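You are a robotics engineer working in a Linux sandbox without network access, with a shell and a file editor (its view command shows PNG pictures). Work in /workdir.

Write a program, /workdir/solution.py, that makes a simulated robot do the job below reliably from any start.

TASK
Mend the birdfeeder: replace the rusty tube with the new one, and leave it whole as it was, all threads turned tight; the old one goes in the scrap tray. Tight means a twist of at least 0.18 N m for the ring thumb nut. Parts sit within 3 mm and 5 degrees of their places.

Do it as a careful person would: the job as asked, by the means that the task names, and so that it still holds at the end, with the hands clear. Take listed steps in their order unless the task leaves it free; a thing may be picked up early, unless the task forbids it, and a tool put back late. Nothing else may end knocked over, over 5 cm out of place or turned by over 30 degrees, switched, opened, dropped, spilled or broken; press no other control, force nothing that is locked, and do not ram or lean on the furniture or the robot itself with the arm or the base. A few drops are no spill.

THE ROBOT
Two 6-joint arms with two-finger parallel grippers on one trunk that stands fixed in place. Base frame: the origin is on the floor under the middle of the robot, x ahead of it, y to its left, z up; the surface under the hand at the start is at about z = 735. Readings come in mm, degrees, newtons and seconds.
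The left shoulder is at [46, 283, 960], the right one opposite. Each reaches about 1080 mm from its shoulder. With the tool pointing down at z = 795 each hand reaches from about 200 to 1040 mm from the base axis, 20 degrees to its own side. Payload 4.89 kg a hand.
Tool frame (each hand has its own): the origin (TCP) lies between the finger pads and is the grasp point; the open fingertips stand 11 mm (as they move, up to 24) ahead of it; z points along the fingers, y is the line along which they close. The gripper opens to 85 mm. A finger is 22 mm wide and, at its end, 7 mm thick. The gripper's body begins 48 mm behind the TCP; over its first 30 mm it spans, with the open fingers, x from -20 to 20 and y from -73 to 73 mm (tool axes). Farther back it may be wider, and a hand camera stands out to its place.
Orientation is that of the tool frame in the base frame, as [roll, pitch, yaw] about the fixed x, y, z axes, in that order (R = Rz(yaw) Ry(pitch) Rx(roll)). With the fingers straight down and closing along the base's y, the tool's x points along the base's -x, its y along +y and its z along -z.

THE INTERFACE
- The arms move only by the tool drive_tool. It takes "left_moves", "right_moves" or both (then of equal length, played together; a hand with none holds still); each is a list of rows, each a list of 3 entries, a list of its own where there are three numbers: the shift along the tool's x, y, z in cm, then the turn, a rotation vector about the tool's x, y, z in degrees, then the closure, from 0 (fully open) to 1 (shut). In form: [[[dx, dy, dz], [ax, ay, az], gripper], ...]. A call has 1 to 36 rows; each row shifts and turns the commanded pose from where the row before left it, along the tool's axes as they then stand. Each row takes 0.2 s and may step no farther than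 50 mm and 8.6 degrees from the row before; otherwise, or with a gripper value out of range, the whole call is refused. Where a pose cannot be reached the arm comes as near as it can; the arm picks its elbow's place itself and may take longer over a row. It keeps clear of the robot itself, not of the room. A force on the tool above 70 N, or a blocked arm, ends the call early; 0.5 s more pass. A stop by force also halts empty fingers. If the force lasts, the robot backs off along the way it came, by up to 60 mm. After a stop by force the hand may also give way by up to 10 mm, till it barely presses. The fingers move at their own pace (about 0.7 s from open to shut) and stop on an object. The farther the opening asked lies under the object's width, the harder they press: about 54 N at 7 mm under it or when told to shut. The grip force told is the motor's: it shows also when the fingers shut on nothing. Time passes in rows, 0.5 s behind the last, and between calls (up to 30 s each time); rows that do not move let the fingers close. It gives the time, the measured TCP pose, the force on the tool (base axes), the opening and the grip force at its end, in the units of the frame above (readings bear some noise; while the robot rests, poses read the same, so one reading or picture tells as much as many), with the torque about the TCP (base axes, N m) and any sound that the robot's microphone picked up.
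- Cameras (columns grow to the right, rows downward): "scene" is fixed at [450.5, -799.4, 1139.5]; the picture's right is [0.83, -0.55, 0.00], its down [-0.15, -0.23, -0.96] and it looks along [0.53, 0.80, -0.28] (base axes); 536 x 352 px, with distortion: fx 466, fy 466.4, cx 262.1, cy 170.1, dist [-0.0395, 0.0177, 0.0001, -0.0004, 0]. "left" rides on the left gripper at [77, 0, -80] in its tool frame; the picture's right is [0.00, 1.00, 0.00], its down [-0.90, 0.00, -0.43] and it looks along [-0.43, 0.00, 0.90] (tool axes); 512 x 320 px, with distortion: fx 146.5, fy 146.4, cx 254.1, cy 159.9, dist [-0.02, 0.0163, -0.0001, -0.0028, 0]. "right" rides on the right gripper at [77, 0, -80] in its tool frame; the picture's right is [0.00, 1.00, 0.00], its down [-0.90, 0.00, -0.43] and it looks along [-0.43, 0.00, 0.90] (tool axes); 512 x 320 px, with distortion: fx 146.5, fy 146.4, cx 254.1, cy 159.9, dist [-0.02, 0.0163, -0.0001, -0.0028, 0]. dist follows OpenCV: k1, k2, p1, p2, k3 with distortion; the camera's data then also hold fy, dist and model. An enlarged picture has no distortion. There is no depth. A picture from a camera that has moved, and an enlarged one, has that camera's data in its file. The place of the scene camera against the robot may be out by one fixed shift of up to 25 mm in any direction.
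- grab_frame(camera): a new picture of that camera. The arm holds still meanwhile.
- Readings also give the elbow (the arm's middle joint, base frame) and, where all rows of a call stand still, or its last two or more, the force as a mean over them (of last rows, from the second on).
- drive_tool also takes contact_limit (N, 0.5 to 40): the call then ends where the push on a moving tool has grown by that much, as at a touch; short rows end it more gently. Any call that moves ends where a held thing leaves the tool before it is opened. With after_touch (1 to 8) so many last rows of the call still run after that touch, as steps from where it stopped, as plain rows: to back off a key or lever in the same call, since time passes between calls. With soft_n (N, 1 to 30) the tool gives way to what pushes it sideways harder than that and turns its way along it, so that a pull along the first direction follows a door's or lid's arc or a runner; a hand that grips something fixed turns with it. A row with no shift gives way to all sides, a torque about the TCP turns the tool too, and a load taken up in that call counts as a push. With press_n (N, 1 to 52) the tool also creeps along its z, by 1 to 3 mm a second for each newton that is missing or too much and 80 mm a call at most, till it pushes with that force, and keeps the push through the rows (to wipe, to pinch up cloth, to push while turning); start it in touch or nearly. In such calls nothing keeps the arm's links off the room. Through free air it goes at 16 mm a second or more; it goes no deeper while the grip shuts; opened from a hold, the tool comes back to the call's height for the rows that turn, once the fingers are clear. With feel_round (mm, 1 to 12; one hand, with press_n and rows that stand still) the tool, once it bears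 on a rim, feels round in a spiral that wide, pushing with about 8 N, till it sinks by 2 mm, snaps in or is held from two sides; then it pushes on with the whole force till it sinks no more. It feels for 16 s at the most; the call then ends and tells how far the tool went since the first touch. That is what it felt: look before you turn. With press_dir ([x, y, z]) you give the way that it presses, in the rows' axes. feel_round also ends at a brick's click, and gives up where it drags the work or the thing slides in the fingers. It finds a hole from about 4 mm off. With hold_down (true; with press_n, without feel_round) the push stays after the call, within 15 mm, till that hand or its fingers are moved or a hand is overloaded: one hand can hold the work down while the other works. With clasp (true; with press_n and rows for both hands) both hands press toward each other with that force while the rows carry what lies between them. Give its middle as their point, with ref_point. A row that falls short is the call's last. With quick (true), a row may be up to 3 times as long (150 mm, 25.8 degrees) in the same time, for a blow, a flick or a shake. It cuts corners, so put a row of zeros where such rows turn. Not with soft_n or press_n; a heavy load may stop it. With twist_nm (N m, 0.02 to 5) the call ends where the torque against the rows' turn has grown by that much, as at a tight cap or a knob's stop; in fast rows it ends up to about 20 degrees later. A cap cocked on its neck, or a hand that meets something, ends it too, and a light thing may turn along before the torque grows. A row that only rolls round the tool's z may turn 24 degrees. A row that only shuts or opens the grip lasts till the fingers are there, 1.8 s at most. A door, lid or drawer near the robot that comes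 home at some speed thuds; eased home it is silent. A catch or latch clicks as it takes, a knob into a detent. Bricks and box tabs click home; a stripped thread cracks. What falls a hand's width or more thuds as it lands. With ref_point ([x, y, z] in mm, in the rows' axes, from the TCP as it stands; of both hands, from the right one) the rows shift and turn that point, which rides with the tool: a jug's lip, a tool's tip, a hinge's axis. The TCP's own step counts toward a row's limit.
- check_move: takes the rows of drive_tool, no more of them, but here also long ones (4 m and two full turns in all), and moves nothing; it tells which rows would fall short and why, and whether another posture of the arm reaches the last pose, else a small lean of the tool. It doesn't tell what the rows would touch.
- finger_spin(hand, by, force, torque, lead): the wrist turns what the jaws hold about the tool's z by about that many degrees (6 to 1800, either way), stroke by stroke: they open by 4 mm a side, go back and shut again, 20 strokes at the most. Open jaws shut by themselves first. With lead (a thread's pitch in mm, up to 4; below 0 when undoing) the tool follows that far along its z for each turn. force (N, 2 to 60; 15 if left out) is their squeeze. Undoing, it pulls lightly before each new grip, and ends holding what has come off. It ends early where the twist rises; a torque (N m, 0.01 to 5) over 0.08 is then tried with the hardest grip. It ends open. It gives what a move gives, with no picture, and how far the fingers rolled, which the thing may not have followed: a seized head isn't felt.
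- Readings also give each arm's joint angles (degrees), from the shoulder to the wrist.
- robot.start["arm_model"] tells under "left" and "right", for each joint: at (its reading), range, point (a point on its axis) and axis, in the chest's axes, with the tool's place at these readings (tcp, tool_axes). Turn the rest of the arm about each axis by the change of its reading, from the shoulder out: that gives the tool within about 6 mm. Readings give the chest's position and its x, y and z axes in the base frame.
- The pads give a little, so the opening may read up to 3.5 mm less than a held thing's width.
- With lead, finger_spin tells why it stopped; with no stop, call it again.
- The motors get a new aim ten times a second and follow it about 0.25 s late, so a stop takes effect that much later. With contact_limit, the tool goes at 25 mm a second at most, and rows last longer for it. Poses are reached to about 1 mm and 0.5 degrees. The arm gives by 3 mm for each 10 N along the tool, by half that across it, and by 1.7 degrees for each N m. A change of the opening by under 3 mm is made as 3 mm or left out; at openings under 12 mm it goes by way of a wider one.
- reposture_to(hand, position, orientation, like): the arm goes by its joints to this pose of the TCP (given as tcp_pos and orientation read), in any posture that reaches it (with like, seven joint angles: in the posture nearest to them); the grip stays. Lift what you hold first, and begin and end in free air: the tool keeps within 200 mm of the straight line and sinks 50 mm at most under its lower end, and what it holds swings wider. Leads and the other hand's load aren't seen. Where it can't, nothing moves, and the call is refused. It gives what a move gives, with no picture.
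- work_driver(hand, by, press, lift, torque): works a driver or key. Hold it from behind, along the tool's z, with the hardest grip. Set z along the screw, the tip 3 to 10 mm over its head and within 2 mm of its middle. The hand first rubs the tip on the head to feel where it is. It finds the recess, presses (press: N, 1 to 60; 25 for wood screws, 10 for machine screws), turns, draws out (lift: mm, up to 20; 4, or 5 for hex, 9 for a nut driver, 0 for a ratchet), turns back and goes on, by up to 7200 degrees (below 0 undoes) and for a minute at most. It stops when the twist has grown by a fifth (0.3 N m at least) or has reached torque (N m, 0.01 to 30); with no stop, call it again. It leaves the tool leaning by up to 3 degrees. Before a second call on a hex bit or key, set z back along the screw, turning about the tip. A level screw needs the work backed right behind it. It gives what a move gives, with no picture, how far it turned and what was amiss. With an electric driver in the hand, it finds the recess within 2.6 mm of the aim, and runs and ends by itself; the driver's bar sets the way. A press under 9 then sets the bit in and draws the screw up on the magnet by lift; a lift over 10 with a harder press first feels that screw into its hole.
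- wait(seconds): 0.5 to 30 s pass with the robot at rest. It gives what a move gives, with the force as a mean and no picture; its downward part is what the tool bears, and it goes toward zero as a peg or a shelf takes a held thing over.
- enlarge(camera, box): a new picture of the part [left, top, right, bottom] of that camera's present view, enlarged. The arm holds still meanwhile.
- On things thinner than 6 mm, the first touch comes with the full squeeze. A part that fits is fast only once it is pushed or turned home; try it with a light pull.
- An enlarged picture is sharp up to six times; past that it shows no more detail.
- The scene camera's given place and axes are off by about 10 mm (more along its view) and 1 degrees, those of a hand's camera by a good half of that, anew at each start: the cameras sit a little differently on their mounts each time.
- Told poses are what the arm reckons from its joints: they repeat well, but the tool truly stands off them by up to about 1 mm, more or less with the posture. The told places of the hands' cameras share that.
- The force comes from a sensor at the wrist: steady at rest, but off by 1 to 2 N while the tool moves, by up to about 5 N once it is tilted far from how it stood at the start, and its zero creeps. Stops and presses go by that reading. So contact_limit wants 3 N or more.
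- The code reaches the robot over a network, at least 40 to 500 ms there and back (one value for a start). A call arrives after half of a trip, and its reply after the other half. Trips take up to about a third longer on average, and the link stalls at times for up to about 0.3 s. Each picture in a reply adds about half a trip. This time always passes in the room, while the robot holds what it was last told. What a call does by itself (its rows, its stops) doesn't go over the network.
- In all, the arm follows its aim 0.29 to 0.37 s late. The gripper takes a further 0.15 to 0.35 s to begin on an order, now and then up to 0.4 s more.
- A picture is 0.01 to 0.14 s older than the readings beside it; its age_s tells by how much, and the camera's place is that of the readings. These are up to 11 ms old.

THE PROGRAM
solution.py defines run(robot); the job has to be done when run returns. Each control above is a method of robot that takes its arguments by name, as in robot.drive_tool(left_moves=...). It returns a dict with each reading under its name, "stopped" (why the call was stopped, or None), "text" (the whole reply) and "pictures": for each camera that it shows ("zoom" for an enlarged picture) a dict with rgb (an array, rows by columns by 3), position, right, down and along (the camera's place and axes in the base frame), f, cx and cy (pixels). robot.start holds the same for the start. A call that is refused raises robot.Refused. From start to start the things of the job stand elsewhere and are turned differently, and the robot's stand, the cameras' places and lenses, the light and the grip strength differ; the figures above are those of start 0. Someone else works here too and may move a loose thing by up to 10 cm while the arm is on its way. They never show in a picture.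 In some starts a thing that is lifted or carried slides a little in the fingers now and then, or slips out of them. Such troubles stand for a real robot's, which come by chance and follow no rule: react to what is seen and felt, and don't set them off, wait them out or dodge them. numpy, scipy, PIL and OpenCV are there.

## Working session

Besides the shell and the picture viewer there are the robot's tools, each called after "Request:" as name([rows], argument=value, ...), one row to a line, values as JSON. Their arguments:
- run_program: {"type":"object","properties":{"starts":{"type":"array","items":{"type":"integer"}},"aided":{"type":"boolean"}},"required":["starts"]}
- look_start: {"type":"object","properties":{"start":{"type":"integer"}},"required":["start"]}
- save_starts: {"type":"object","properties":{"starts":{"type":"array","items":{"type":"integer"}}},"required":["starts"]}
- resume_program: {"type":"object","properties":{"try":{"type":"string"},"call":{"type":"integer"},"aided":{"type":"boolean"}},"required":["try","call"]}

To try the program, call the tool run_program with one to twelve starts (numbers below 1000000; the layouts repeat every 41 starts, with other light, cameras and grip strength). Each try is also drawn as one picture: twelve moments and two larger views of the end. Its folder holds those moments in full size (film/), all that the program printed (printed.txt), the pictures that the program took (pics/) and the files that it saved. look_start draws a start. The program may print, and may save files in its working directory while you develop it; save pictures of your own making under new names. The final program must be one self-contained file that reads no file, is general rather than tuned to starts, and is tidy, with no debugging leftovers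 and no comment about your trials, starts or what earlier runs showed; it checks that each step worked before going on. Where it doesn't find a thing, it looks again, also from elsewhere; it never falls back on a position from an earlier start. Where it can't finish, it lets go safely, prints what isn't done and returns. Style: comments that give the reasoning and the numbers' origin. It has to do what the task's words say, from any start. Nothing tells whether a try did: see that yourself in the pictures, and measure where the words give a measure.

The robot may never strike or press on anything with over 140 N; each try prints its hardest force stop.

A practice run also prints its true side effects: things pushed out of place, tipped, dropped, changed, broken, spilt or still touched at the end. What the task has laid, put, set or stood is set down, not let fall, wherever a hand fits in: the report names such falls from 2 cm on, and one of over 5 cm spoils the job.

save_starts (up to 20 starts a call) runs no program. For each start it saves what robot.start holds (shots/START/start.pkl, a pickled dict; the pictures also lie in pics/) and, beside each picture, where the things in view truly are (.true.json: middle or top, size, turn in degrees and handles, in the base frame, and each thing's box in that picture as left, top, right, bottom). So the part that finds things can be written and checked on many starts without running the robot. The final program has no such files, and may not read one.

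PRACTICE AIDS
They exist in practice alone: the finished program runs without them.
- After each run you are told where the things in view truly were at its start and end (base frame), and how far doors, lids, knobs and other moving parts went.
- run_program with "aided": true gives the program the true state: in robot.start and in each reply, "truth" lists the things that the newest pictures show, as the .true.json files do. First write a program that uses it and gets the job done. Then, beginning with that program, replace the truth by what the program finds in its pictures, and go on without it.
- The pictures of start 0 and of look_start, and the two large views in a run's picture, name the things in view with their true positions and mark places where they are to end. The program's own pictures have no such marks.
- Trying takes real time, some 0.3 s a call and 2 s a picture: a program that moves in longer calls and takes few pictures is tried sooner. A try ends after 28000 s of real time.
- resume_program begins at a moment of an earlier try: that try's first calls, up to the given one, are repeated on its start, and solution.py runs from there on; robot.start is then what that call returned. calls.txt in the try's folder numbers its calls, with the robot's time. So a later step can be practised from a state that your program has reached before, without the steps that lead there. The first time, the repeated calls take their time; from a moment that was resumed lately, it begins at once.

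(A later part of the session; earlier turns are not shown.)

Request:
run_program(starts=[0,1,11,17,22,37], aided=true)

```text
start 0: the program ran to its end; ended at 502 s after 268 calls; force stops 0; side effects: none; picture: runs/011_start0/film.png
truly, at the start (base frame, mm): new tube middle [919.0, 167.0, 771.0], turned -68.0 degrees; feeder roof middle [850.0, 0.0, 844.0], turned -90.0 degrees; spacer bead middle [850.0, 0.0, 866.0], turned -90.0 degrees; ring thumb nut middle [850.0, 0.0, 893.0], turned -90.0 degrees; rusty tube middle [850.0, 0.0, 782.0], turned -90.0 degrees; scrap top [875.0, -290.0, 739.0], turned -90.0 degrees; scrap tray middle [875.0, -290.0, 752.0], turned -90.0 degrees
truly, at the end (base frame, mm): new tube middle [850.0, 7.0, 782.0], turned -72.0 degrees; feeder roof middle [850.0, 7.0, 844.0], turned -83.0 degrees; spacer bead middle [850.0, 7.0, 866.0], turned -83.0 degrees; ring thumb nut middle [850.0, 7.0, 893.0], turned -106.0 degrees; rusty tube middle [875.0, -289.0, 775.0], turned -90.0 degrees; scrap top [875.0, -290.0, 739.0], turned -90.0 degrees
-89.3] F [ 0.2  0.  -0.8] M [0.   0.04 0.  ] w 45.2 gf 0.0 j7 -71.4 
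   MOVED new tube [850.0, 0.0, 782.0] [850.0, 7.0, 782.0] -72.0 0
   MOVED feeder roof [849.0, 0.0, 844.0] [850.0, 7.0, 844.0] -83.0 0
   MOVED spacer bead [849.0, 0.0, 866.0] [850.0, 7.0, 866.0] -83.0 0
   MOVED birdfeeder dish [850.0, 0.0, 809.0] [850.0, 7.0, 809.0] -81.0 0
 496.4 r roll     p [ 8.501e+02 -7.000e-01  9.236e+02] e [-0.5 -0.4 -0.6] o [179.8, 0.0, -160.6] F [ 0.4  0.  -0.4] M [-0.01  0.06 -0.01] w 45.2 gf 0.0 j7 -0.1 
 497.8 r move     p [ 8.502e+02 -8.000e-01  9.301e+02] e [-0.4 -0.5  0.1] o [179.8, 0.0, -160.4] F [ 0.1 -0.1 -0.5] M [0.01 0.03 0.  ] w 45.2 gf 0.1 j7 -0.3 
 502.2 r move     p [ 430.6 -392.2 1121.1] e [ 0.6 -2.2  1.1] o [-179.9, 0.3, -179.7] F [-0.1  0.3 -0.4] M [-0.05  0.02  0.  ] w 85.2 gf 0.1 j7 -17.1 
DONE {'new tube': {'name': 'new tube', 'centre': [850.0, 7.0, 782.0], 'size': [54.0, 54.0, 72.0], 'yaw': -72.0, 'tilt': 0, 'foot_top_z': [746.0, 818.0]}, 'feeder roof': {'name': 'feeder roof', 'centre': [850.0, 7.0, 844.0], 'size': [110.0, 110.0, 29.0], 'yaw': -83.0, 'tilt': 0, 'foot_top_z': [830.0, 859.0]}, 'spacer bead': {'name': 'spacer bead', 'centre': [850.0, 7.0, 866.0], 'size': [21.0, 22.0, 14.0], 'yaw': -83.0, 'tilt': 0, 'foot_top_z': [859.0, 873.0]}, 'ring thumb nut': {'name': 'ring thumb nut', 'centre': [850.0, 7.0, 893.0], 'size': [29.0, 26.0, 40.0], 'yaw': -106.0, 'tilt': 0, 'foot_top_z': [873.0, 913.0]}, 'rusty tube': {'name': 'rusty tube', 'centre': [875.0, -289.0, 775.0], 'size': [54.0, 54.0, 72.0], 'yaw': -90.0, 'tilt': 0, 'foot_top_z': [739.0, 811.0]}, 'scrap': {'name': 'scrap', 'top': [875.0, -290.0, 739.0], 'size': [164.0, 114.0], 'yaw': -90.0}, 'scrap tray': {'name': 'scrap tray', 'centre': [875.0, -290.0, 752.0], 'size': [170.0, 120.0, 35.0], 'yaw': -90.0, 'tilt': 0, 'foot_top_z': [735.0, 770.0]}, 'birdfeeder dish': {'name':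 'birdfeeder dish', 'centre': [850.0, 7.0, 809.0], 'size': [158.0, 162.0, 148.0], 'yaw': -81.0, 'tilt': 0, 'foot_top_z': [735.0, 882.0]}, 'leaflet': {'name': 'leaflet', 'centre': [1091.0, 231.0, 868.0], 'size': [420.0, 193.0, 265.0], 'yaw': -86.0, 'tilt': 0, 'foot_top_z': [735.0, 1000.0]}, 'brass collar': {'name': 'brass collar', 'centre': [850.0, 0.0, 820.0], 'size': [55.0, 55.0, 19.0], 'yaw': -90.0, 'tilt': 0, 'foot_top_z': [811.0, 830.0]}, 'bird peanuts carton': {'name': 'bird peanuts carton', 'centre': [1295.0, -400.0, 820.0], 'size': [110.0, 65.0, 170.0], 'yaw': -98.0, 'tilt': 0, 'foot_top_z': [735.0, 905.0]}}

start 1: the program ran to its end; ended at 390 s after 268 calls; force stops 0; side effects: none; picture: runs/011_start1/film.png
truly, at the start (base frame, mm): new tube middle [822.0, 311.0, 771.0], turned 136.0 degrees; feeder roof middle [850.0, 100.0, 844.0], turned -90.0 degrees; spacer bead middle [850.0, 100.0, 866.0], turned -90.0 degrees; ring thumb nut middle [850.0, 100.0, 893.0], turned -90.0 degrees; rusty tube middle [850.0, 100.0, 782.0], turned -90.0 degrees; scrap top [875.0, -190.0, 739.0], turned -90.0 degrees; scrap tray middle [875.0, -190.0, 752.0], turned -90.0 degrees
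truly, at the end (base frame, mm): new tube middle [850.0, 100.0, 782.0], turned 111.0 degrees; feeder roof middle [851.0, 100.0, 844.0], turned -90.0 degrees; spacer bead middle [850.0, 101.0, 866.0], turned -98.0 degrees; ring thumb nut middle [850.0, 100.0, 893.0], turned -15.0 degrees; rusty tube middle [876.0, -191.0, 775.0], turned -90.0 degrees; scrap top [875.0, -190.0, 739.0], turned -90.0 degrees
n row 7 (left hand): the torque grew by the amount asked; the commanded pose is n
 382.8 l grip     p [849.5  99.  900.8] e [0. 0. 0.] o [179.9, 0.4, -109.3] F [-0.2  -0.57 -1.02] M [ 0.07  0.   -0.02] w 45.2 gf 0.2 j7 83.9 
 383.8 l move     p [849.7  99.  925.6] e [ 0.2  0.  -0.2] o [179.9, 0.4, -109.3] F [-0.3 -0.9 -1.2] M [ 0.11 -0.02 -0.03] w 45.2 gf 0.0 j7 83.8 
 385.7 l roll     p [849.6  99.1 925.6] e [ 0.1  0.1 -0.2] o [179.5, 0.0, 166.7] F [-0.5 -0.1 -0.7] M [ 0.01 -0.06 -0.03] w 45.2 gf 0.0 j7 -0.1 
 386.7 l move     p [849.5  99.  930. ] e [0. 0. 0.] o [179.5, 0.0, 166.8] F [-0.6 -0.4 -0.9] M [ 0.03 -0.07 -0.02] w 45.2 gf 0.1 j7 0.0 
 390.4 l move     p [ 427.3  365.9 1120.1] e [-2.7 -4.1  0.1] o [-179.9, 0.1, -179.5] F [-0.7 -0.7 -0.6] M [ 0.11 -0.08 -0.01] w 85.1 gf 0.0 j7 -12.3 
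DONE {'new tube': {'name': 'new tube', 'centre': [850.0, 100.0, 782.0], 'size': [54.0, 54.0, 72.0], 'yaw': 111.0, 'tilt': 0, 'foot_top_z': [746.0, 818.0]}, 'feeder roof': {'name': 'feeder roof', 'centre': [851.0, 100.0, 844.0], 'size': [110.0, 110.0, 29.0], 'yaw': -90.0, 'tilt': 0, 'foot_top_z': [830.0, 859.0]}, 'spacer bead': {'name': 'spacer bead', 'centre': [850.0, 101.0, 866.0], 'size': [21.0, 22.0, 14.0], 'yaw': -98.0, 'tilt': 0, 'foot_top_z': [859.0, 873.0]}, 'ring thumb nut': {'name': 'ring thumb nut', 'centre': [850.0, 100.0, 893.0], 'size': [29.0, 26.0, 40.0], 'yaw': -15.0, 'tilt': 0, 'foot_top_z': [873.0, 913.0]}, 'rusty tube': {'name': 'rusty tube', 'centre': [876.0, -191.0, 775.0], 'size': [54.0, 54.0, 72.0], 'yaw': -90.0, 'tilt': 0, 'foot_top_z': [739.0, 811.0]}, 'scrap': {'name': 'scrap', 'top': [875.0, -190.0, 739.0], 'size': [164.0, 114.0], 'yaw': -90.0}, 'scrap tray': {'name': 'scrap tray', 'centre': [875.0, -190.0, 752.0], 'size': [170.0, 120.0, 35.0], 'yaw': -90.0, 'tilt': 0, 'foot_top_z': [735.0, 770.0]}, 'birdfeeder dish': {'name': 'birdfeeder dish', 'centre': [850.0, 100.0, 809.0], 'size': [158.0, 162.0, 148.0], 'yaw': -90.0, 'tilt': 0, 'foot_top_z': [735.0, 882.0]}, 'leaflet': {'name': 'leaflet', 'centre': [1201.0, 247.0, 868.0], 'size': [420.0, 193.0, 265.0], 'yaw': -81.0, 'tilt': 0, 'foot_top_z': [735.0, 1000.0]}, 'brass collar': {'name': 'brass collar', 'centre': [851.0, 100.0, 820.0], 'size': [55.0, 55.0, 19.0], 'yaw': -91.0, 'tilt': 0, 'foot_top_z': [811.0, 830.0]}, 'bird peanuts carton': {'name': 'bird peanuts carton', 'centre': [1295.0, -300.0, 820.0], 'size': [110.0, 65.0, 170.0], 'yaw': -98.0, 'tilt': 0, 'foot_top_z': [735.0, 905.0]}}

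start 11: the program ran to its end; ended at 393 s after 268 calls; force stops 0; side effects: none; picture: runs/011_start11/film.png
truly, at the start (base frame, mm): new tube middle [581.0, 294.0, 771.0], turned -166.0 degrees; feeder roof middle [700.0, 150.0, 844.0], turned -90.0 degrees; spacer bead middle [700.0, 150.0, 866.0], turned -90.0 degrees; ring thumb nut middle [700.0, 150.0, 893.0], turned -90.0 degrees; rusty tube middle [700.0, 150.0, 782.0], turned -90.0 degrees; scrap top [725.0, -140.0, 739.0], turned -90.0 degrees; scrap tray middle [725.0, -140.0, 752.0], turned -90.0 degrees; leaflet middle [928.0, 423.0, 868.0], turned -93.0 degrees; birdfeeder dish middle [700.0, 150.0, 809.0], turned -90.0 degrees
truly, at the end (base frame, mm): new tube middle [701.0, 148.0, 782.0], turned -172.0 degrees; feeder roof middle [701.0, 149.0, 844.0], turned -84.0 degrees; spacer bead middle [701.0, 150.0, 866.0], turned -84.0 degrees; ring thumb nut middle [701.0, 149.0, 893.0], turned -110.0 degrees; rusty tube middle [725.0, -138.0, 775.0], turned -90.0 degrees; scrap top [725.0, -140.0, 739.0], turned -90.0 degrees
ft hand): the torque grew by the amount asked; the commanded pose is n
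 385.9 l grip     p [700.8 149.3 899.5] e [0.  0.  0.1] o [179.8, 0.0, -102.2] F [-0.41 -0.15 -0.1 ] M [ 0.05 -0.08 -0.01] w 44.7 gf 0.0 j7 89.6 
 386.9 l move     p [700.7 149.6 924.8] e [-0.1  0.3  0.4] o [179.8, 0.0, -102.2] F [-0.7  0.2 -1.1] M [-0.03 -0.1  -0.02] w 44.7 gf 0.2 j7 89.5 
 388.9 l roll     p [700.5 149.7 924.7] e [-0.3  0.4  0.3] o [179.9, -0.1, 168.0] F [-0.5  0.  -0.2] M [ 0.   -0.07 -0.01] w 44.7 gf 0.0 j7 -0.2 
 389.9 l move     p [700.6 149.5 930. ] e [-0.2  0.2  0. ] o [179.9, 0.0, 168.2] F [-0.5  0.2 -0.3] M [-0.02 -0.07 -0.01] w 44.7 gf 0.1 j7 0.0 
 392.7 l move     p [ 427.8  367.2 1119.7] e [-2.2 -2.8 -0.3] o [-179.9, 0.3, -179.5] F [ 0.1  0.2 -0.5] M [-0.02  0.    0.  ] w 84.8 gf 0.1 j7 -12.5 
DONE {'new tube': {'name': 'new tube', 'centre': [701.0, 148.0, 782.0], 'size': [54.0, 54.0, 72.0], 'yaw': -172.0, 'tilt': 0, 'foot_top_z': [746.0, 818.0]}, 'feeder roof': {'name': 'feeder roof', 'centre': [701.0, 149.0, 844.0], 'size': [110.0, 110.0, 29.0], 'yaw': -84.0, 'tilt': 0, 'foot_top_z': [830.0, 859.0]}, 'spacer bead': {'name': 'spacer bead', 'centre': [701.0, 150.0, 866.0], 'size': [21.0, 22.0, 14.0], 'yaw': -84.0, 'tilt': 0, 'foot_top_z': [859.0, 873.0]}, 'ring thumb nut': {'name': 'ring thumb nut', 'centre': [701.0, 149.0, 893.0], 'size': [29.0, 26.0, 40.0], 'yaw': -110.0, 'tilt': 0, 'foot_top_z': [873.0, 913.0]}, 'rusty tube': {'name': 'rusty tube', 'centre': [725.0, -138.0, 775.0], 'size': [54.0, 54.0, 72.0], 'yaw': -90.0, 'tilt': 0, 'foot_top_z': [739.0, 811.0]}, 'scrap': {'name': 'scrap', 'top': [725.0, -140.0, 739.0], 'size': [164.0, 114.0], 'yaw': -90.0}, 'scrap tray': {'name': 'scrap tray', 'centre': [725.0, -140.0, 752.0], 'size': [170.0, 120.0, 35.0], 'yaw': -90.0, 'tilt': 0, 'foot_top_z': [735.0, 770.0]}, 'leaflet': {'name': 'leaflet',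 'centre': [928.0, 423.0, 868.0], 'size': [420.0, 193.0, 265.0], 'yaw': -93.0, 'tilt': 0, 'foot_top_z': [735.0, 1000.0]}, 'birdfeeder dish': {'name': 'birdfeeder dish', 'centre': [701.0, 149.0, 809.0], 'size': [158.0, 162.0, 148.0], 'yaw': -83.0, 'tilt': 0, 'foot_top_z': [735.0, 882.0]}, 'brass collar': {'name': 'brass collar', 'centre': [700.0, 149.0, 820.0], 'size': [55.0, 55.0, 19.0], 'yaw': -90.0, 'tilt': 0, 'foot_top_z': [811.0, 830.0]}, 'bird peanuts carton': {'name': 'bird peanuts carton', 'centre': [1145.0, -250.0, 820.0], 'size': [110.0, 65.0, 170.0], 'yaw': -98.0, 'tilt': 0, 'foot_top_z': [735.0, 905.0]}}

start 17: the program ran to its end; ended at 376 s after 268 calls; force stops 0; side effects: none; picture: runs/011_start17/film.png
truly, at the start (base frame, mm): new tube middle [942.0, 295.0, 771.0], turned 149.0 degrees; feeder roof middle [750.0, 150.0, 844.0], turned -90.0 degrees; spacer bead middle [750.0, 150.0, 866.0], turned -90.0 degrees; ring thumb nut middle [750.0, 150.0, 893.0], turned -90.0 degrees; rusty tube middle [750.0, 150.0, 782.0], turned -90.0 degrees; scrap top [775.0, -140.0, 739.0], turned -90.0 degrees
truly, at the end (base frame, mm): new tube middle [750.0, 150.0, 782.0], turned 138.0 degrees; feeder roof middle [750.0, 151.0, 844.0], turned -90.0 degrees; spacer bead middle [749.0, 150.0, 866.0], turned -90.0 degrees; ring thumb nut middle [750.0, 150.0, 893.0], turned -118.0 degrees; rusty tube middle [776.0, -138.0, 775.0], turned -90.0 degrees; scrap top [775.0, -140.0, 739.0], turned -90.0 degrees
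(left hand): the torque grew by the amount asked; the commanded pose is n
 369.4 l grip     p [749.8 150.2 899.2] e [0. 0. 0.] o [-179.9, -0.2, -110.4] F [-0.22 -0.15 -1.31] M [ 0.02 -0.01  0.  ] w 44.9 gf 0.1 j7 80.4 
 370.4 l move     p [749.8 150.2 924.4] e [0.  0.  0.2] o [-179.9, -0.2, -110.4] F [ 0.  -0.1 -1.4] M [-0.01  0.01 -0.01] w 44.9 gf 0.0 j7 80.4 
 372.2 l roll     p [749.9 150.1 924.3] e [ 0.1 -0.1  0.1] o [-179.8, -0.1, 169.1] F [ 0.2 -0.1 -1.6] M [ 0.01  0.04 -0.01] w 44.9 gf 0.0 j7 0.0 
 373.2 l move     p [749.9 150.2 930.6] e [0.1 0.  0.6] o [-179.9, -0.1, 169.2] F [ 0.   0.1 -1.2] M [-0.03  0.01 -0.02] w 44.9 gf 0.1 j7 0.1 
 376.1 l move     p [ 428.6  367.3 1119.3] e [-1.4 -2.7 -0.7] o [-179.6, 0.3, -179.5] F [-0.1 -0.1 -1.2] M [ 0.02 -0.01 -0.01] w 84.6 gf 0.1 j7 -12.7 
DONE {'new tube': {'name': 'new tube', 'centre': [750.0, 150.0, 782.0], 'size': [54.0, 54.0, 72.0], 'yaw': 138.0, 'tilt': 0, 'foot_top_z': [746.0, 818.0]}, 'feeder roof': {'name': 'feeder roof', 'centre': [750.0, 151.0, 844.0], 'size': [110.0, 110.0, 29.0], 'yaw': -90.0, 'tilt': 0, 'foot_top_z': [830.0, 859.0]}, 'spacer bead': {'name': 'spacer bead', 'centre': [749.0, 150.0, 866.0], 'size': [21.0, 22.0, 14.0], 'yaw': -90.0, 'tilt': 0, 'foot_top_z': [859.0, 873.0]}, 'ring thumb nut': {'name': 'ring thumb nut', 'centre': [750.0, 150.0, 893.0], 'size': [29.0, 26.0, 40.0], 'yaw': -118.0, 'tilt': 0, 'foot_top_z': [873.0, 913.0]}, 'rusty tube': {'name': 'rusty tube', 'centre': [776.0, -138.0, 775.0], 'size': [54.0, 54.0, 72.0], 'yaw': -90.0, 'tilt': 0, 'foot_top_z': [739.0, 811.0]}, 'scrap': {'name': 'scrap', 'top': [775.0, -140.0, 739.0], 'size': [164.0, 114.0], 'yaw': -90.0}, 'birdfeeder dish': {'name': 'birdfeeder dish', 'centre': [750.0, 150.0, 809.0], 'size': [158.0, 162.0, 148.0], 'yaw':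 -89.0, 'tilt': 0, 'foot_top_z': [735.0, 882.0]}, 'scrap tray': {'name': 'scrap tray', 'centre': [775.0, -140.0, 752.0], 'size': [170.0, 120.0, 35.0], 'yaw': -90.0, 'tilt': 0, 'foot_top_z': [735.0, 770.0]}, 'leaflet': {'name': 'leaflet', 'centre': [1114.0, 301.0, 868.0], 'size': [420.0, 193.0, 265.0], 'yaw': -88.0, 'tilt': 0, 'foot_top_z': [735.0, 1000.0]}, 'brass collar': {'name': 'brass collar', 'centre': [750.0, 150.0, 820.0], 'size': [55.0, 55.0, 19.0], 'yaw': -90.0, 'tilt': 0, 'foot_top_z': [811.0, 830.0]}, 'bird peanuts carton': {'name': 'bird peanuts carton', 'centre': [1195.0, -250.0, 820.0], 'size': [110.0, 65.0, 170.0], 'yaw': -98.0, 'tilt': 0, 'foot_top_z': [735.0, 905.0]}}

start 22: the program ran to its end; ended at 362 s after 268 calls; force stops 0; side effects: none; picture: runs/011_start22/film.png
truly, at the start (base frame, mm): new tube middle [891.0, 341.0, 771.0], turned 67.0 degrees; feeder roof middle [850.0, 150.0, 844.0], turned -90.0 degrees; spacer bead middle [850.0, 150.0, 866.0], turned -90.0 degrees; ring thumb nut middle [850.0, 150.0, 893.0], turned -90.0 degrees; rusty tube middle [850.0, 150.0, 782.0], turned -90.0 degrees; scrap top [875.0, -140.0, 739.0], turned -90.0 degrees; scrap tray middle [875.0, -140.0, 752.0], turned -90.0 degrees
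truly, at the end (base frame, mm): new tube middle [849.0, 150.0, 782.0], turned 59.0 degrees; feeder roof middle [849.0, 150.0, 844.0], turned -85.0 degrees; spacer bead middle [849.0, 151.0, 866.0], turned -87.0 degrees; ring thumb nut middle [849.0, 150.0, 893.0], turned -115.0 degrees; rusty tube middle [875.0, -141.0, 775.0], turned -95.0 degrees; scrap top [875.0, -140.0, 739.0], turned -90.0 degrees
 (left hand): the torque grew by the amount asked; the commanded pose is n
 355.4 l grip     p [849.1 150.4 899.4] e [0.  0.  0.1] o [179.9, 0.2, -102.8] F [-0.95 -0.32  0.09] M [ 0.01 -0.15 -0.01] w 45.6 gf 0.1 j7 86.9 
 356.4 l move     p [849.6 150.4 924.8] e [0.5 0.  0.5] o [179.9, 0.2, -102.8] F [-0.7  0.   0.2] M [-0.01 -0.08 -0.02] w 45.6 gf 0.1 j7 86.9 
 358.0 l roll     p [849.6 150.3 924.7] e [ 0.5 -0.1  0.4] o [179.5, -0.1, 170.5] F [-1.3  0.2  0.5] M [-0.05 -0.17 -0.02] w 45.6 gf 0.1 j7 0.2 
 358.9 l move     p [849.2 150.5 929.7] e [ 0.1  0.1 -0.3] o [179.5, -0.1, 170.7] F [-0.9 -0.1  0. ] M [ 0.   -0.12 -0.01] w 45.6 gf 0.0 j7 0.4 
 362.4 l move     p [ 429.4  368.6 1119.4] e [-0.6 -1.4 -0.6] o [-179.8, 0.0, -180.0] F [-0.9  0.   0.4] M [-0.01 -0.11  0.  ] w 85.2 gf 0.0 j7 -13.3 
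DONE {'new tube': {'name': 'new tube', 'centre': [849.0, 150.0, 782.0], 'size': [54.0, 54.0, 72.0], 'yaw': 59.0, 'tilt': 0, 'foot_top_z': [746.0, 818.0]}, 'feeder roof': {'name': 'feeder roof', 'centre': [849.0, 150.0, 844.0], 'size': [110.0, 110.0, 29.0], 'yaw': -85.0, 'tilt': 0, 'foot_top_z': [830.0, 859.0]}, 'spacer bead': {'name': 'spacer bead', 'centre': [849.0, 151.0, 866.0], 'size': [21.0, 22.0, 14.0], 'yaw': -87.0, 'tilt': 0, 'foot_top_z': [859.0, 873.0]}, 'ring thumb nut': {'name': 'ring thumb nut', 'centre': [849.0, 150.0, 893.0], 'size': [29.0, 26.0, 40.0], 'yaw': -115.0, 'tilt': 0, 'foot_top_z': [873.0, 913.0]}, 'rusty tube': {'name': 'rusty tube', 'centre': [875.0, -141.0, 775.0], 'size': [54.0, 54.0, 72.0], 'yaw': -95.0, 'tilt': 0, 'foot_top_z': [739.0, 811.0]}, 'scrap': {'name': 'scrap', 'top': [875.0, -140.0, 739.0], 'size': [164.0, 114.0], 'yaw': -90.0}, 'scrap tray': {'name': 'scrap tray', 'centre': [875.0, -140.0, 752.0], 'size': [170.0, 120.0, 35.0], 'yaw': -90.0, 'tilt': 0, 'foot_top_z': [735.0, 770.0]}, 'birdfeeder dish': {'name': 'birdfeeder dish', 'centre': [849.0, 150.0, 809.0], 'size': [158.0, 162.0, 148.0], 'yaw': -83.0, 'tilt': 0, 'foot_top_z': [735.0, 882.0]}, 'leaflet': {'name': 'leaflet', 'centre': [1065.0, 479.0, 868.0], 'size': [420.0, 193.0, 265.0], 'yaw': -85.0, 'tilt': 0, 'foot_top_z': [735.0, 1000.0]}, 'brass collar': {'name': 'brass collar', 'centre': [851.0, 150.0, 820.0], 'size': [55.0, 55.0, 19.0], 'yaw': -88.0, 'tilt': 0, 'foot_top_z': [811.0, 830.0]}, 'bird peanuts carton': {'name': 'bird peanuts carton', 'centre': [1295.0, -250.0, 820.0], 'size': [110.0, 65.0, 170.0], 'yaw': -98.0, 'tilt': 0, 'foot_top_z': [735.0, 905.0]}}

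start 37: the program ran to its end; ended at 396 s after 268 calls; force stops 0; side effects: none; picture: runs/011_start37/film.png
truly, at the start (base frame, mm): new tube middle [678.0, -57.0, 771.0], turned 76.0 degrees; feeder roof middle [850.0, -50.0, 844.0], turned -90.0 degrees; spacer bead middle [850.0, -50.0, 866.0], turned -90.0 degrees; ring thumb nut middle [850.0, -50.0, 893.0], turned -90.0 degrees; rusty tube middle [850.0, -50.0, 782.0], turned -90.0 degrees; scrap top [875.0, -340.0, 739.0], turned -90.0 degrees
truly, at the end (base frame, mm): new tube middle [850.0, -49.0, 782.0], turned 84.0 degrees; feeder roof middle [849.0, -49.0, 844.0], turned -85.0 degrees; spacer bead middle [849.0, -49.0, 866.0], turned -76.0 degrees; ring thumb nut middle [849.0, -49.0, 893.0], turned 23.0 degrees; rusty tube middle [874.0, -341.0, 775.0], turned -90.0 degrees; scrap top [875.0, -340.0, 739.0], turned -90.0 degrees
n row 2 (right hand): the torque grew by the amount asked; the commanded pose is 
 388.4 r grip     p [848.7 -47.6 900.8] e [0. 0. 0.] o [-179.9, -0.2, -63.6] F [-0.02 -0.34  0.2 ] M [ 0.05 -0.03  0.  ] w 45.2 gf 0.0 j7 -99.9 
 389.4 r move     p [848.7 -47.5 925.3] e [ 0.   0.1 -0.5] o [-179.9, -0.2, -63.6] F [ 0.  -0.1  0.1] M [0.   0.   0.01] w 45.2 gf 0.1 j7 -99.9 
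 391.4 r roll     p [848.7 -47.4 925.7] e [ 0.   0.2 -0.1] o [-179.9, -0.1, -163.6] F [0.1 0.  0.1] M [-0.03  0.02 -0.01] w 45.2 gf 0.0 j7 0.1 
 392.4 r move     p [848.7 -47.6 930.2] e [0.  0.  0.2] o [-179.9, 0.0, -163.5] F [0.1 0.2 0.3] M [-0.05  0.02  0.  ] w 45.2 gf 0.1 j7 -0.1 
 396.4 r move     p [ 433.9 -394.8 1119.8] e [ 3.9 -4.8 -0.2] o [179.8, 0.0, -179.3] F [-0.1  0.3  0.4] M [-0.05 -0.01  0.  ] w 85.0 gf 0.1 j7 -18.0 
DONE {'new tube': {'name': 'new tube', 'centre': [850.0, -49.0, 782.0], 'size': [54.0, 54.0, 72.0], 'yaw': 84.0, 'tilt': 0, 'foot_top_z': [746.0, 818.0]}, 'feeder roof': {'name': 'feeder roof', 'centre': [849.0, -49.0, 844.0], 'size': [110.0, 110.0, 29.0], 'yaw': -85.0, 'tilt': 0, 'foot_top_z': [830.0, 859.0]}, 'spacer bead': {'name': 'spacer bead', 'centre': [849.0, -49.0, 866.0], 'size': [21.0, 22.0, 14.0], 'yaw': -76.0, 'tilt': 0, 'foot_top_z': [859.0, 873.0]}, 'ring thumb nut': {'name': 'ring thumb nut', 'centre': [849.0, -49.0, 893.0], 'size': [29.0, 26.0, 40.0], 'yaw': 23.0, 'tilt': 0, 'foot_top_z': [873.0, 913.0]}, 'rusty tube': {'name': 'rusty tube', 'centre': [874.0, -341.0, 775.0], 'size': [54.0, 54.0, 72.0], 'yaw': -90.0, 'tilt': 0, 'foot_top_z': [739.0, 811.0]}, 'scrap': {'name': 'scrap', 'top': [875.0, -340.0, 739.0], 'size': [164.0, 114.0], 'yaw': -90.0}, 'birdfeeder dish': {'name': 'birdfeeder dish', 'centre': [849.0, -49.0, 809.0], 'size': [158.0, 162.0, 148.0], 'yaw': -90.0, 'tilt': 0, 'foot_top_z': [735.0, 882.0]}, 'scrap tray': {'name': 'scrap tray', 'centre': [875.0, -340.0, 752.0], 'size': [170.0, 120.0, 35.0], 'yaw': -90.0, 'tilt': 0, 'foot_top_z': [735.0, 770.0]}, 'leaflet': {'name': 'leaflet', 'centre': [1134.0, 269.0, 868.0], 'size': [420.0, 193.0, 265.0], 'yaw': -99.0, 'tilt': 0, 'foot_top_z': [735.0, 1000.0]}, 'brass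 collar': {'name': 'brass collar', 'centre': [850.0, -50.0, 820.0], 'size': [55.0, 55.0, 19.0], 'yaw': -82.0, 'tilt': 0, 'foot_top_z': [811.0, 830.0]}, 'bird peanuts carton': {'name': 'bird peanuts carton', 'centre': [1295.0, -450.0, 820.0], 'size': [110.0, 65.0, 170.0], 'yaw': -98.0, 'tilt': 0, 'foot_top_z': [735.0, 905.0]}}
```

```bash
cd /workdir; ls runs; cp solution.py aided1.py
```

```text
002_start1
004_start3
005_start3
006_start3
007_start3
008_start3
009_start3
010_start3
011_start0
011_start1
011_start11
011_start17
011_start22
011_start37
```

```bash
cd /workdir; for s in 0 1 11 17 22 37; do echo == $s; grep -E "INHAND|MOVED" runs/011_start$s/printed.txt | sed 's/   INHAND //; s/tilt/t/; s/ yaw [-0-9.]*//; s/  */ /g' | tr '\n' '|' | cut -c1-1500; echo; done; grep -A14 "surveyLz\|fall short\|falls short" runs/011_start0/printed.txt | head -5 | cut -c1-1200; sed -n 3p runs/011_start0/printed.txt | cut -c1-1500
```

```text
== 0
lift_nut [-0.3 0. 6.7] t 0 w 26.0|park_nut [0.1 0.7 6.1] t 0 w 26.0|grip_bead [ 2.5 0.9 20. ] t 0 w 22.0|lift_bead [ 2.3 0.8 19.8] t 0 w 22.0|park_bead [ 3. 0.4 19.2] t 0 w 22.0|grip_roof [ 3.9 -0. 27.4] t 0 w 24.0|lift_roof [ 4. 0.2 27.7] t 0 w 24.0|park_roof [ 3.8 0.2 26.7] t 0 w 24.0|grip_collar [ 3.7 0.6 22.6] t 0 w 54.8|lift_collar [ 3.6 0.8 21.7] t 0 w 54.8|park_collar [ 4.3 0.4 22.2] t 0 w 54.8|grip_old [12.3 0.4 24.9] t 0 w 54.0|lift_old [11.9 0.7 25. ] t 0 w 54.0|park_old [12.7 0.8 25.3] t 0 w 54.0|grip_new [12.3 -0.1 25. ] t 0 w 53.6|lift_new [12.4 0.1 25.2] t 0 w 53.6|low_new [12.5 -0.1 25.4] t 0 w 53.6|regrip_collar [ 3.1 0. 20.6] t 0 w 54.8|over_collar [ 2.5 -0. 21.5] t 0 w 54.8|regrip_roof [ 2.6 -0. 26.8] t 0 w 24.0|over_roof [ 2.1 0.7 26.8] t 0 w 24.0|regrip_bead [ 2. 0.2 19.1] t 0 w 22.0|over_bead [ 1.5 0.9 20.2] t 0 w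 22.0|regrip_nut [0.2 0.4 5.7] t 0 w 26.0|over_nut [0.2 0.1 5.5] t 0 w 26.0| MOVED new tube [850.0, 0.0, 782.0] [850.0, 7.0, 782.0] -72.0 0| MOVED feeder roof [849.0, 0.0, 844.0] [850.0, 7.0, 844.0] -83.0 0| MOVED spacer bead [849.0, 0.0, 866.0] [850.0, 7.0, 866.0] -83.0 0| MOVED birdfeeder dish [850.0, 0.0, 809.0] [850.0, 7.0, 809.0] -81.0 0|

== 1
lift_nut [-1.9 0.7 5.8] t 0 w 26.1|park_nut [-1.3 1. 6.6] t 0 w 26.1|grip_bead [ 0.4 1.1 18.8] t 0 w 21.4|lift_bead [-0.3 1. 18.7] t 0 w 21.4|park_bead [-0.4 1.2 18.9] t 0 w 21.4|grip_roof [ 0. 1. 26.7] t 0 w 24.1|lift_roof [-0.1 0.6 27. ] t 0 w 24.1|park_roof [-0.7 1. 27. ] t 0 w 24.1|grip_collar [-1. 1.1 20.5] t 0 w 54.1|lift_collar [-1.5 0.7 21.1] t 0 w 54.1|park_collar [-1. 0.9 20.9] t 0 w 54.1|grip_old [10.7 -0.2 24.6] t 0 w 54.1|lift_old [10.3 0.5 24.5] t 0 w 54.1|park_old [11.1 -0.3 24.7] t 0 w 54.1|grip_new [11.2 1. 26.3] t 0 w 54.1|lift_new [10.4 0.3 26.4] t 0 w 53.5|low_new [11.2 0.6 26.7] t 0 w 53.5|regrip_collar [ 1.3 1. 18.8] t 0 w 54.1|over_collar [ 1.4 0.7 19.3] t 0 w 54.1|regrip_roof [ 0.6 1.1 26. ] t 0 w 24.1|over_roof [ 0.7 1.3 26.2] t 0 w 24.1|regrip_bead [-0.6 0.7 19.2] t 0 w 21.4|over_bead [-0. 1.4 19.1] t 0 w 21.4|regrip_nut [0. 0.9 6.4] t 0 w 26.1|over_nut [-0.7 0.9 6. ] t 0 w 26.1|

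== 11
lift_nut [-0.3 -0. 6.1] t 0 w 26.0|park_nut [ 0.2 -0.5 5.9] t 0 w 26.0|grip_bead [-0. 0.3 19.4] t 0 w 21.6|lift_bead [-0.1 0.2 19.3] t 0 w 21.6|park_bead [-0. -0.2 18.7] t 0 w 21.6|grip_roof [ 0.7 0.5 27.6] t 0 w 23.5|lift_roof [ 0.2 0.3 27.1] t 0 w 23.5|park_roof [ 0.8 0.6 26.9] t 0 w 23.5|grip_collar [ 0.6 -0.1 21.6] t 0 w 54.0|lift_collar [ 0.5 -0.3 21.6] t 0 w 54.0|park_collar [ 0.9 -0.2 21. ] t 0 w 54.0|grip_old [10.9 -0.2 26.1] t 0 w 53.1|lift_old [11. -0.9 26.4] t 0 w 53.1|park_old [10.4 -0.2 26.4] t 0 w 53.1|grip_new [ 9.7 -0. 25.6] t 0 w 53.1|lift_new [ 9.6 0.2 25.3] t 0 w 53.1|low_new [ 9.7 0.5 24.9] t 0 w 53.1|regrip_collar [-0.1 -0.2 20.5] t 0 w 54.0|over_collar [-0.5 0.3 20.8] t 0 w 54.0|regrip_roof [-0.3 0.2 27.2] t 0 w 23.5|over_roof [-0.9 -0.5 28.2] t 0 w 23.5| MOVED ring thumb nut [570.0, 110.0, 755.0] [568.0, 177.0, 755.0] -86.0 0| MOVED ring thumb nut [568.0, 177.0, 755.0] [568.0, 193.0, 755.0] -86.0 0|regrip_bead [-1.2 -0.3 18.6] t 0 w 21.6|over_bead [-0.6 -0.5 19.2] t 0 w 21.6|regrip_nut [-0.2 -0.1 5.8] t 0 w 26.0|over_nut [ 0.9 -0.4 5.9] t 0 w 26.0|

== 17
lift_nut [ 0.3 -0.9 6. ] t 0 w 26.1|park_nut [0.4 0.1 5.8] t 0 w 26.1|grip_bead [-1.1 -0.7 19.2] t 0 w 21.4|lift_bead [-1. -0.8 19.4] t 0 w 21.4|park_bead [-1.3 0.1 19.1] t 0 w 21.4|grip_roof [ 0.3 -0.5 27.2] t 0 w 23.8|lift_roof [-0.3 -0.4 26.1] t 0 w 23.8|park_roof [ 0.6 -0. 27.2] t 0 w 23.8|grip_collar [ 0.5 0.2 21.7] t 0 w 53.8|lift_collar [ 0.2 0.4 20.8] t 0 w 53.8|park_collar [ 0.3 -0.7 21. ] t 0 w 53.8|grip_old [12.6 -0.2 26.3] t 1 w 53.0|lift_old [11.9 -0.4 25.6] t 1 w 53.0|park_old [12.2 -0.1 26. ] t 1 w 53.0|grip_new [10.4 -0.7 25.5] t 0 w 53.0|lift_new [10.1 0.2 25.6] t 0 w 53.0|low_new [10.5 -0.1 25.8] t 0 w 53.0|regrip_collar [-0.9 0.1 20.6] t 0 w 53.8|over_collar [-1.1 -0.6 21.3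] t 0 w 53.8|regrip_roof [-0.1 0.1 26.4] t 0 w 23.8|over_roof [-0.7 -0.5 26.6] t 0 w 23.8|regrip_bead [-1.3 -0.7 18.8] t 0 w 21.4|over_bead [-1.8 0.3 19.2] t 0 w 21.4|regrip_nut [0.3 0. 5.5] t 0 w 26.1|over_nut [ 0.5 -0.3 5.6] t 0 w 26.1|

== 22
lift_nut [-0.9 0.1 6.4] t 0 w 26.0|park_nut [-0.2 0.6 6.8] t 0 w 26.0|grip_bead [-0.8 -0.2 18.2] t 0 w 21.6|lift_bead [-0.5 -0.3 18.3] t 0 w 21.6|park_bead [-1.2 0.5 18.3] t 0 w 21.6|grip_roof [-0.4 0.7 28.1] t 0 w 23.6|lift_roof [-0.7 0.7 28. ] t 0 w 23.6|park_roof [-1. -0.1 27.5] t 0 w 23.6|grip_collar [-0.5 0.6 20.7] t 0 w 54.0|lift_collar [-0.9 -0.1 21.1] t 0 w 54.0|park_collar [-0.2 0.1 21.2] t 0 w 54.0|grip_old [11.5 0.2 25.1] t 0 w 53.6|lift_old [11. -0.3 26. ] t 1 w 53.2|park_old [13. 0.3 25.4] t 2 w 52.8|grip_new [13.3 -0.3 26. ] t 0 w 53.6|lift_new [12.9 0.6 26. ] t 0 w 53.6|low_new [13.5 -0. 25.6] t 0 w 53.6|regrip_collar [-0.3 -0. 21.9] t 0 w 54.0|over_collar [-0.7 0.4 23.2] t 0 w 54.0|regrip_roof [-0.3 -0.4 26. ] t 0 w 23.6|over_roof [-0. 0.6 26.2] t 0 w 23.6|regrip_bead [-1.7 -0.1 19.1] t 0 w 21.6|over_bead [-1.2 0.1 20. ] t 0 w 21.6|regrip_nut [-0.2 0.1 5.9] t 0 w 26.0|over_nut [0.3 1. 5.7] t 0 w 26.0|

== 37
lift_nut [ 0.8 -0.6 6.3] t 0 w 26.1|park_nut [ 0.8 -0.9 5.6] t 0 w 26.1|grip_bead [-0. -0.2 19.5] t 0 w 21.8|lift_bead [-0.2 0.1 19.1] t 0 w 21.8|park_bead [-0.2 -0.6 19.5] t 0 w 21.8|grip_roof [ 0.5 -0.5 27.2] t 0 w 24.2|lift_roof [-0. -0.7 27.7] t 0 w 24.2|park_roof [ 0.3 -0.8 27.3] t 0 w 24.2|grip_collar [-1.2 -0.2 21.1] t 0 w 55.0|lift_collar [-1.3 -0.3 21. ] t 0 w 55.0|park_collar [-1.1 -0.5 19.8] t 0 w 55.0|grip_old [11.1 -0.7 25.7] t 0 w 53.4|lift_old [11.4 -0.7 25.7] t 0 w 53.4|park_old [12.1 -0.5 25.4] t 0 w 53.4| MOVED new tube [678.0, -57.0, 771.0] [723.0, -98.0, 771.0] 76.0 0| MOVED new tube [723.0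, -98.0, 771.0] [729.0, -103.0, 771.0] 76.0 0|grip_new [ 4. 0.2 29.4] t 0 w 53.0|lift_new [ 4.6 0.6 29.5] t 0 w 53.0|low_new [23.1 0.5 34.2] t 16 w 53.0|regrip_collar [-1.2 -0.2 20.5] t 0 w 54.2|over_collar [-1.4 -0.2 21.3] t 0 w 54.2| MOVED new tube [847.0, -50.0, 786.0] [850.0, -50.0, 782.0] 84.0 0|regrip_roof [-0.9 -0.6 26.4] t 0 w 24.2|over_roof [-0.3 0.2 26.8] t 0 w 24.2|regrip_bead [-0.5 -0.5 19.6] t 0 w 21.8|over_bead [-0.7 -0.7 19.4] t 0 w 21.8|regrip_nut [ 0.1 -0.9 6.6] t 0 w 26.1|over_nut [ 0.2 -0.4 7.1] t 0 w 26.1|

{'stopped': None, 'text': 'right hand would fall short: row 1 (row 1: joint 3 at its end (1 is at the shoulder); short by 512.0 mm and 0.0 degrees; no clear posture reaches the last pose from here)', 'right hand would fall short': 'row 1 (row 1: joint 3 at its end (1 is at the shoulder); short by 512.0 mm and 0.0 degrees; no clear posture reaches the last pose from here)', 'truth': [{'name': 'new tube', 'centre': [919.0, 167.0, 771.0], 'size': [54.0, 54.0, 72.0], 'yaw': -68.0, 'tilt': 0, 'foot_top_z': [735.0, 807.0]}, {'name': 'feeder roof', 'centre': [850.0, 0.0, 844.0], 'size': [110.0, 110.0, 29.0], 'yaw': -90.0, 'tilt': 0, 'foot_top_z': [830.0, 859.0]}, {'name': 'spacer bead', 'centre': [850.0, 0.0, 866.0], 'size': [21.0, 22.0, 14.0], 'yaw': -90.0, 'tilt': 0, 'foot_top_z': [859.0, 873.0]}, {'name': 'ring thumb nut', 'centre': [850.0, 0.0, 893.0], 'size': [29.0, 26.0, 40.0], 'yaw': -90.0, 'tilt': 0, 'foot_top_z': [873.0, 913.0]}, {'name': 'rusty tube', 'centre': [850.0, 0.0, 782.0], 'size': [54.0, 54.0, 72.0], 'yaw': -90.0, 'tilt': 0, 'foot_top_z': [746.0, 818.0]}, {'name': 'scrap', 'top': [875.0, -290.0, 739.0], 'size': [164.0, 114.0], 'yaw': -90.0}], 'pictures': {}}
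   8.2 r move     p [ 600.4 -200.  1099.9] e [ 0.4 -0.  -0.1] o [179.9, 8.0, 179.8] F [-0.08  0.9   0.16] M [-0.15 -0.01 -0.01] w 85.2 gf 0.1 j7 9.5 
  10.9 r move     p [ 429.5 -389.8 1119.9] e [-0.5  0.2 -0.1] o [-179.9, 0.3, 180.0] F [0.  0.4 0.1] M [-0.05  0.01  0.01] w 85.2 gf 0.0 j7 -16.5 
  13.8 l move     p [810.9  13.7 986.9] e [-0.2  0.  -0.1] o [179.9, 22.0, 160.5] F [-0.4 -0.2  1.2] M [0.   0.01 0.  ] w 85.2 gf 0.0 j7 -0.1 
  15.9 l move     p [810.9  14.1 986.8] e [-0.2  0.4 -0.2] o [180.0, 22.1, 160.6] F [-0.04  0.53  0.93] M [-0.09  0.05 -0.05] w 85.2 gf 0.1 j7 -0.1 
{'stopped': None, 'text': 'right hand would fall short: row 1 (row 1: joint 3 at its end (1 is at the shoulder); short by 512.0 mm and 0.0 degrees; no clear posture reaches the last pose from here)', 'right hand would fall short': 'row 1 (row 1: joint 3 at its end (1 is at the shoulder); short by 512.0 mm and 0.0 degrees; no clear posture reaches the last pose from here)', 'truth': [{'name': 'new tube', 'centre': [919.0, 167.0, 771.0], 'size': [54.0, 54.0, 72.0], 'yaw': -68.0, 'tilt': 0, 'foot_top_z': [735.0, 807.0]}, {'name': 'feeder roof', 'centre': [850.0, 0.0, 844.0], 'size': [110.0, 110.0, 29.0], 'yaw': -90.0, 'tilt': 0, 'foot_top_z': [830.0, 859.0]}, {'name': 'spacer bead', 'centre': [850.0, 0.0, 866.0], 'size': [21.0, 22.0, 14.0], 'yaw': -90.0, 'tilt': 0, 'foot_top_z': [859.0, 873.0]}, {'name': 'ring thumb nut', 'centre': [850.0, 0.0, 893.0], 'size': [29.0, 26.0, 40.0], 'yaw': -90.0, 'tilt': 0, 'foot_top_z': [873.0, 913.0]}, {'name': 'rusty tube', 'centre': [850.0, 0.0, 782.0], 'size': [54.0, 54.0, 72.0], 'yaw': -90.0, 'tilt': 0, 'foot_top_z': [746.0, 818.0]}, {'name': 'scrap', 'top': [875.0, -290.0, 739.0], 'size': [164.0, 114.0], 'yaw': -90.0}], 'pictures': {}}
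```

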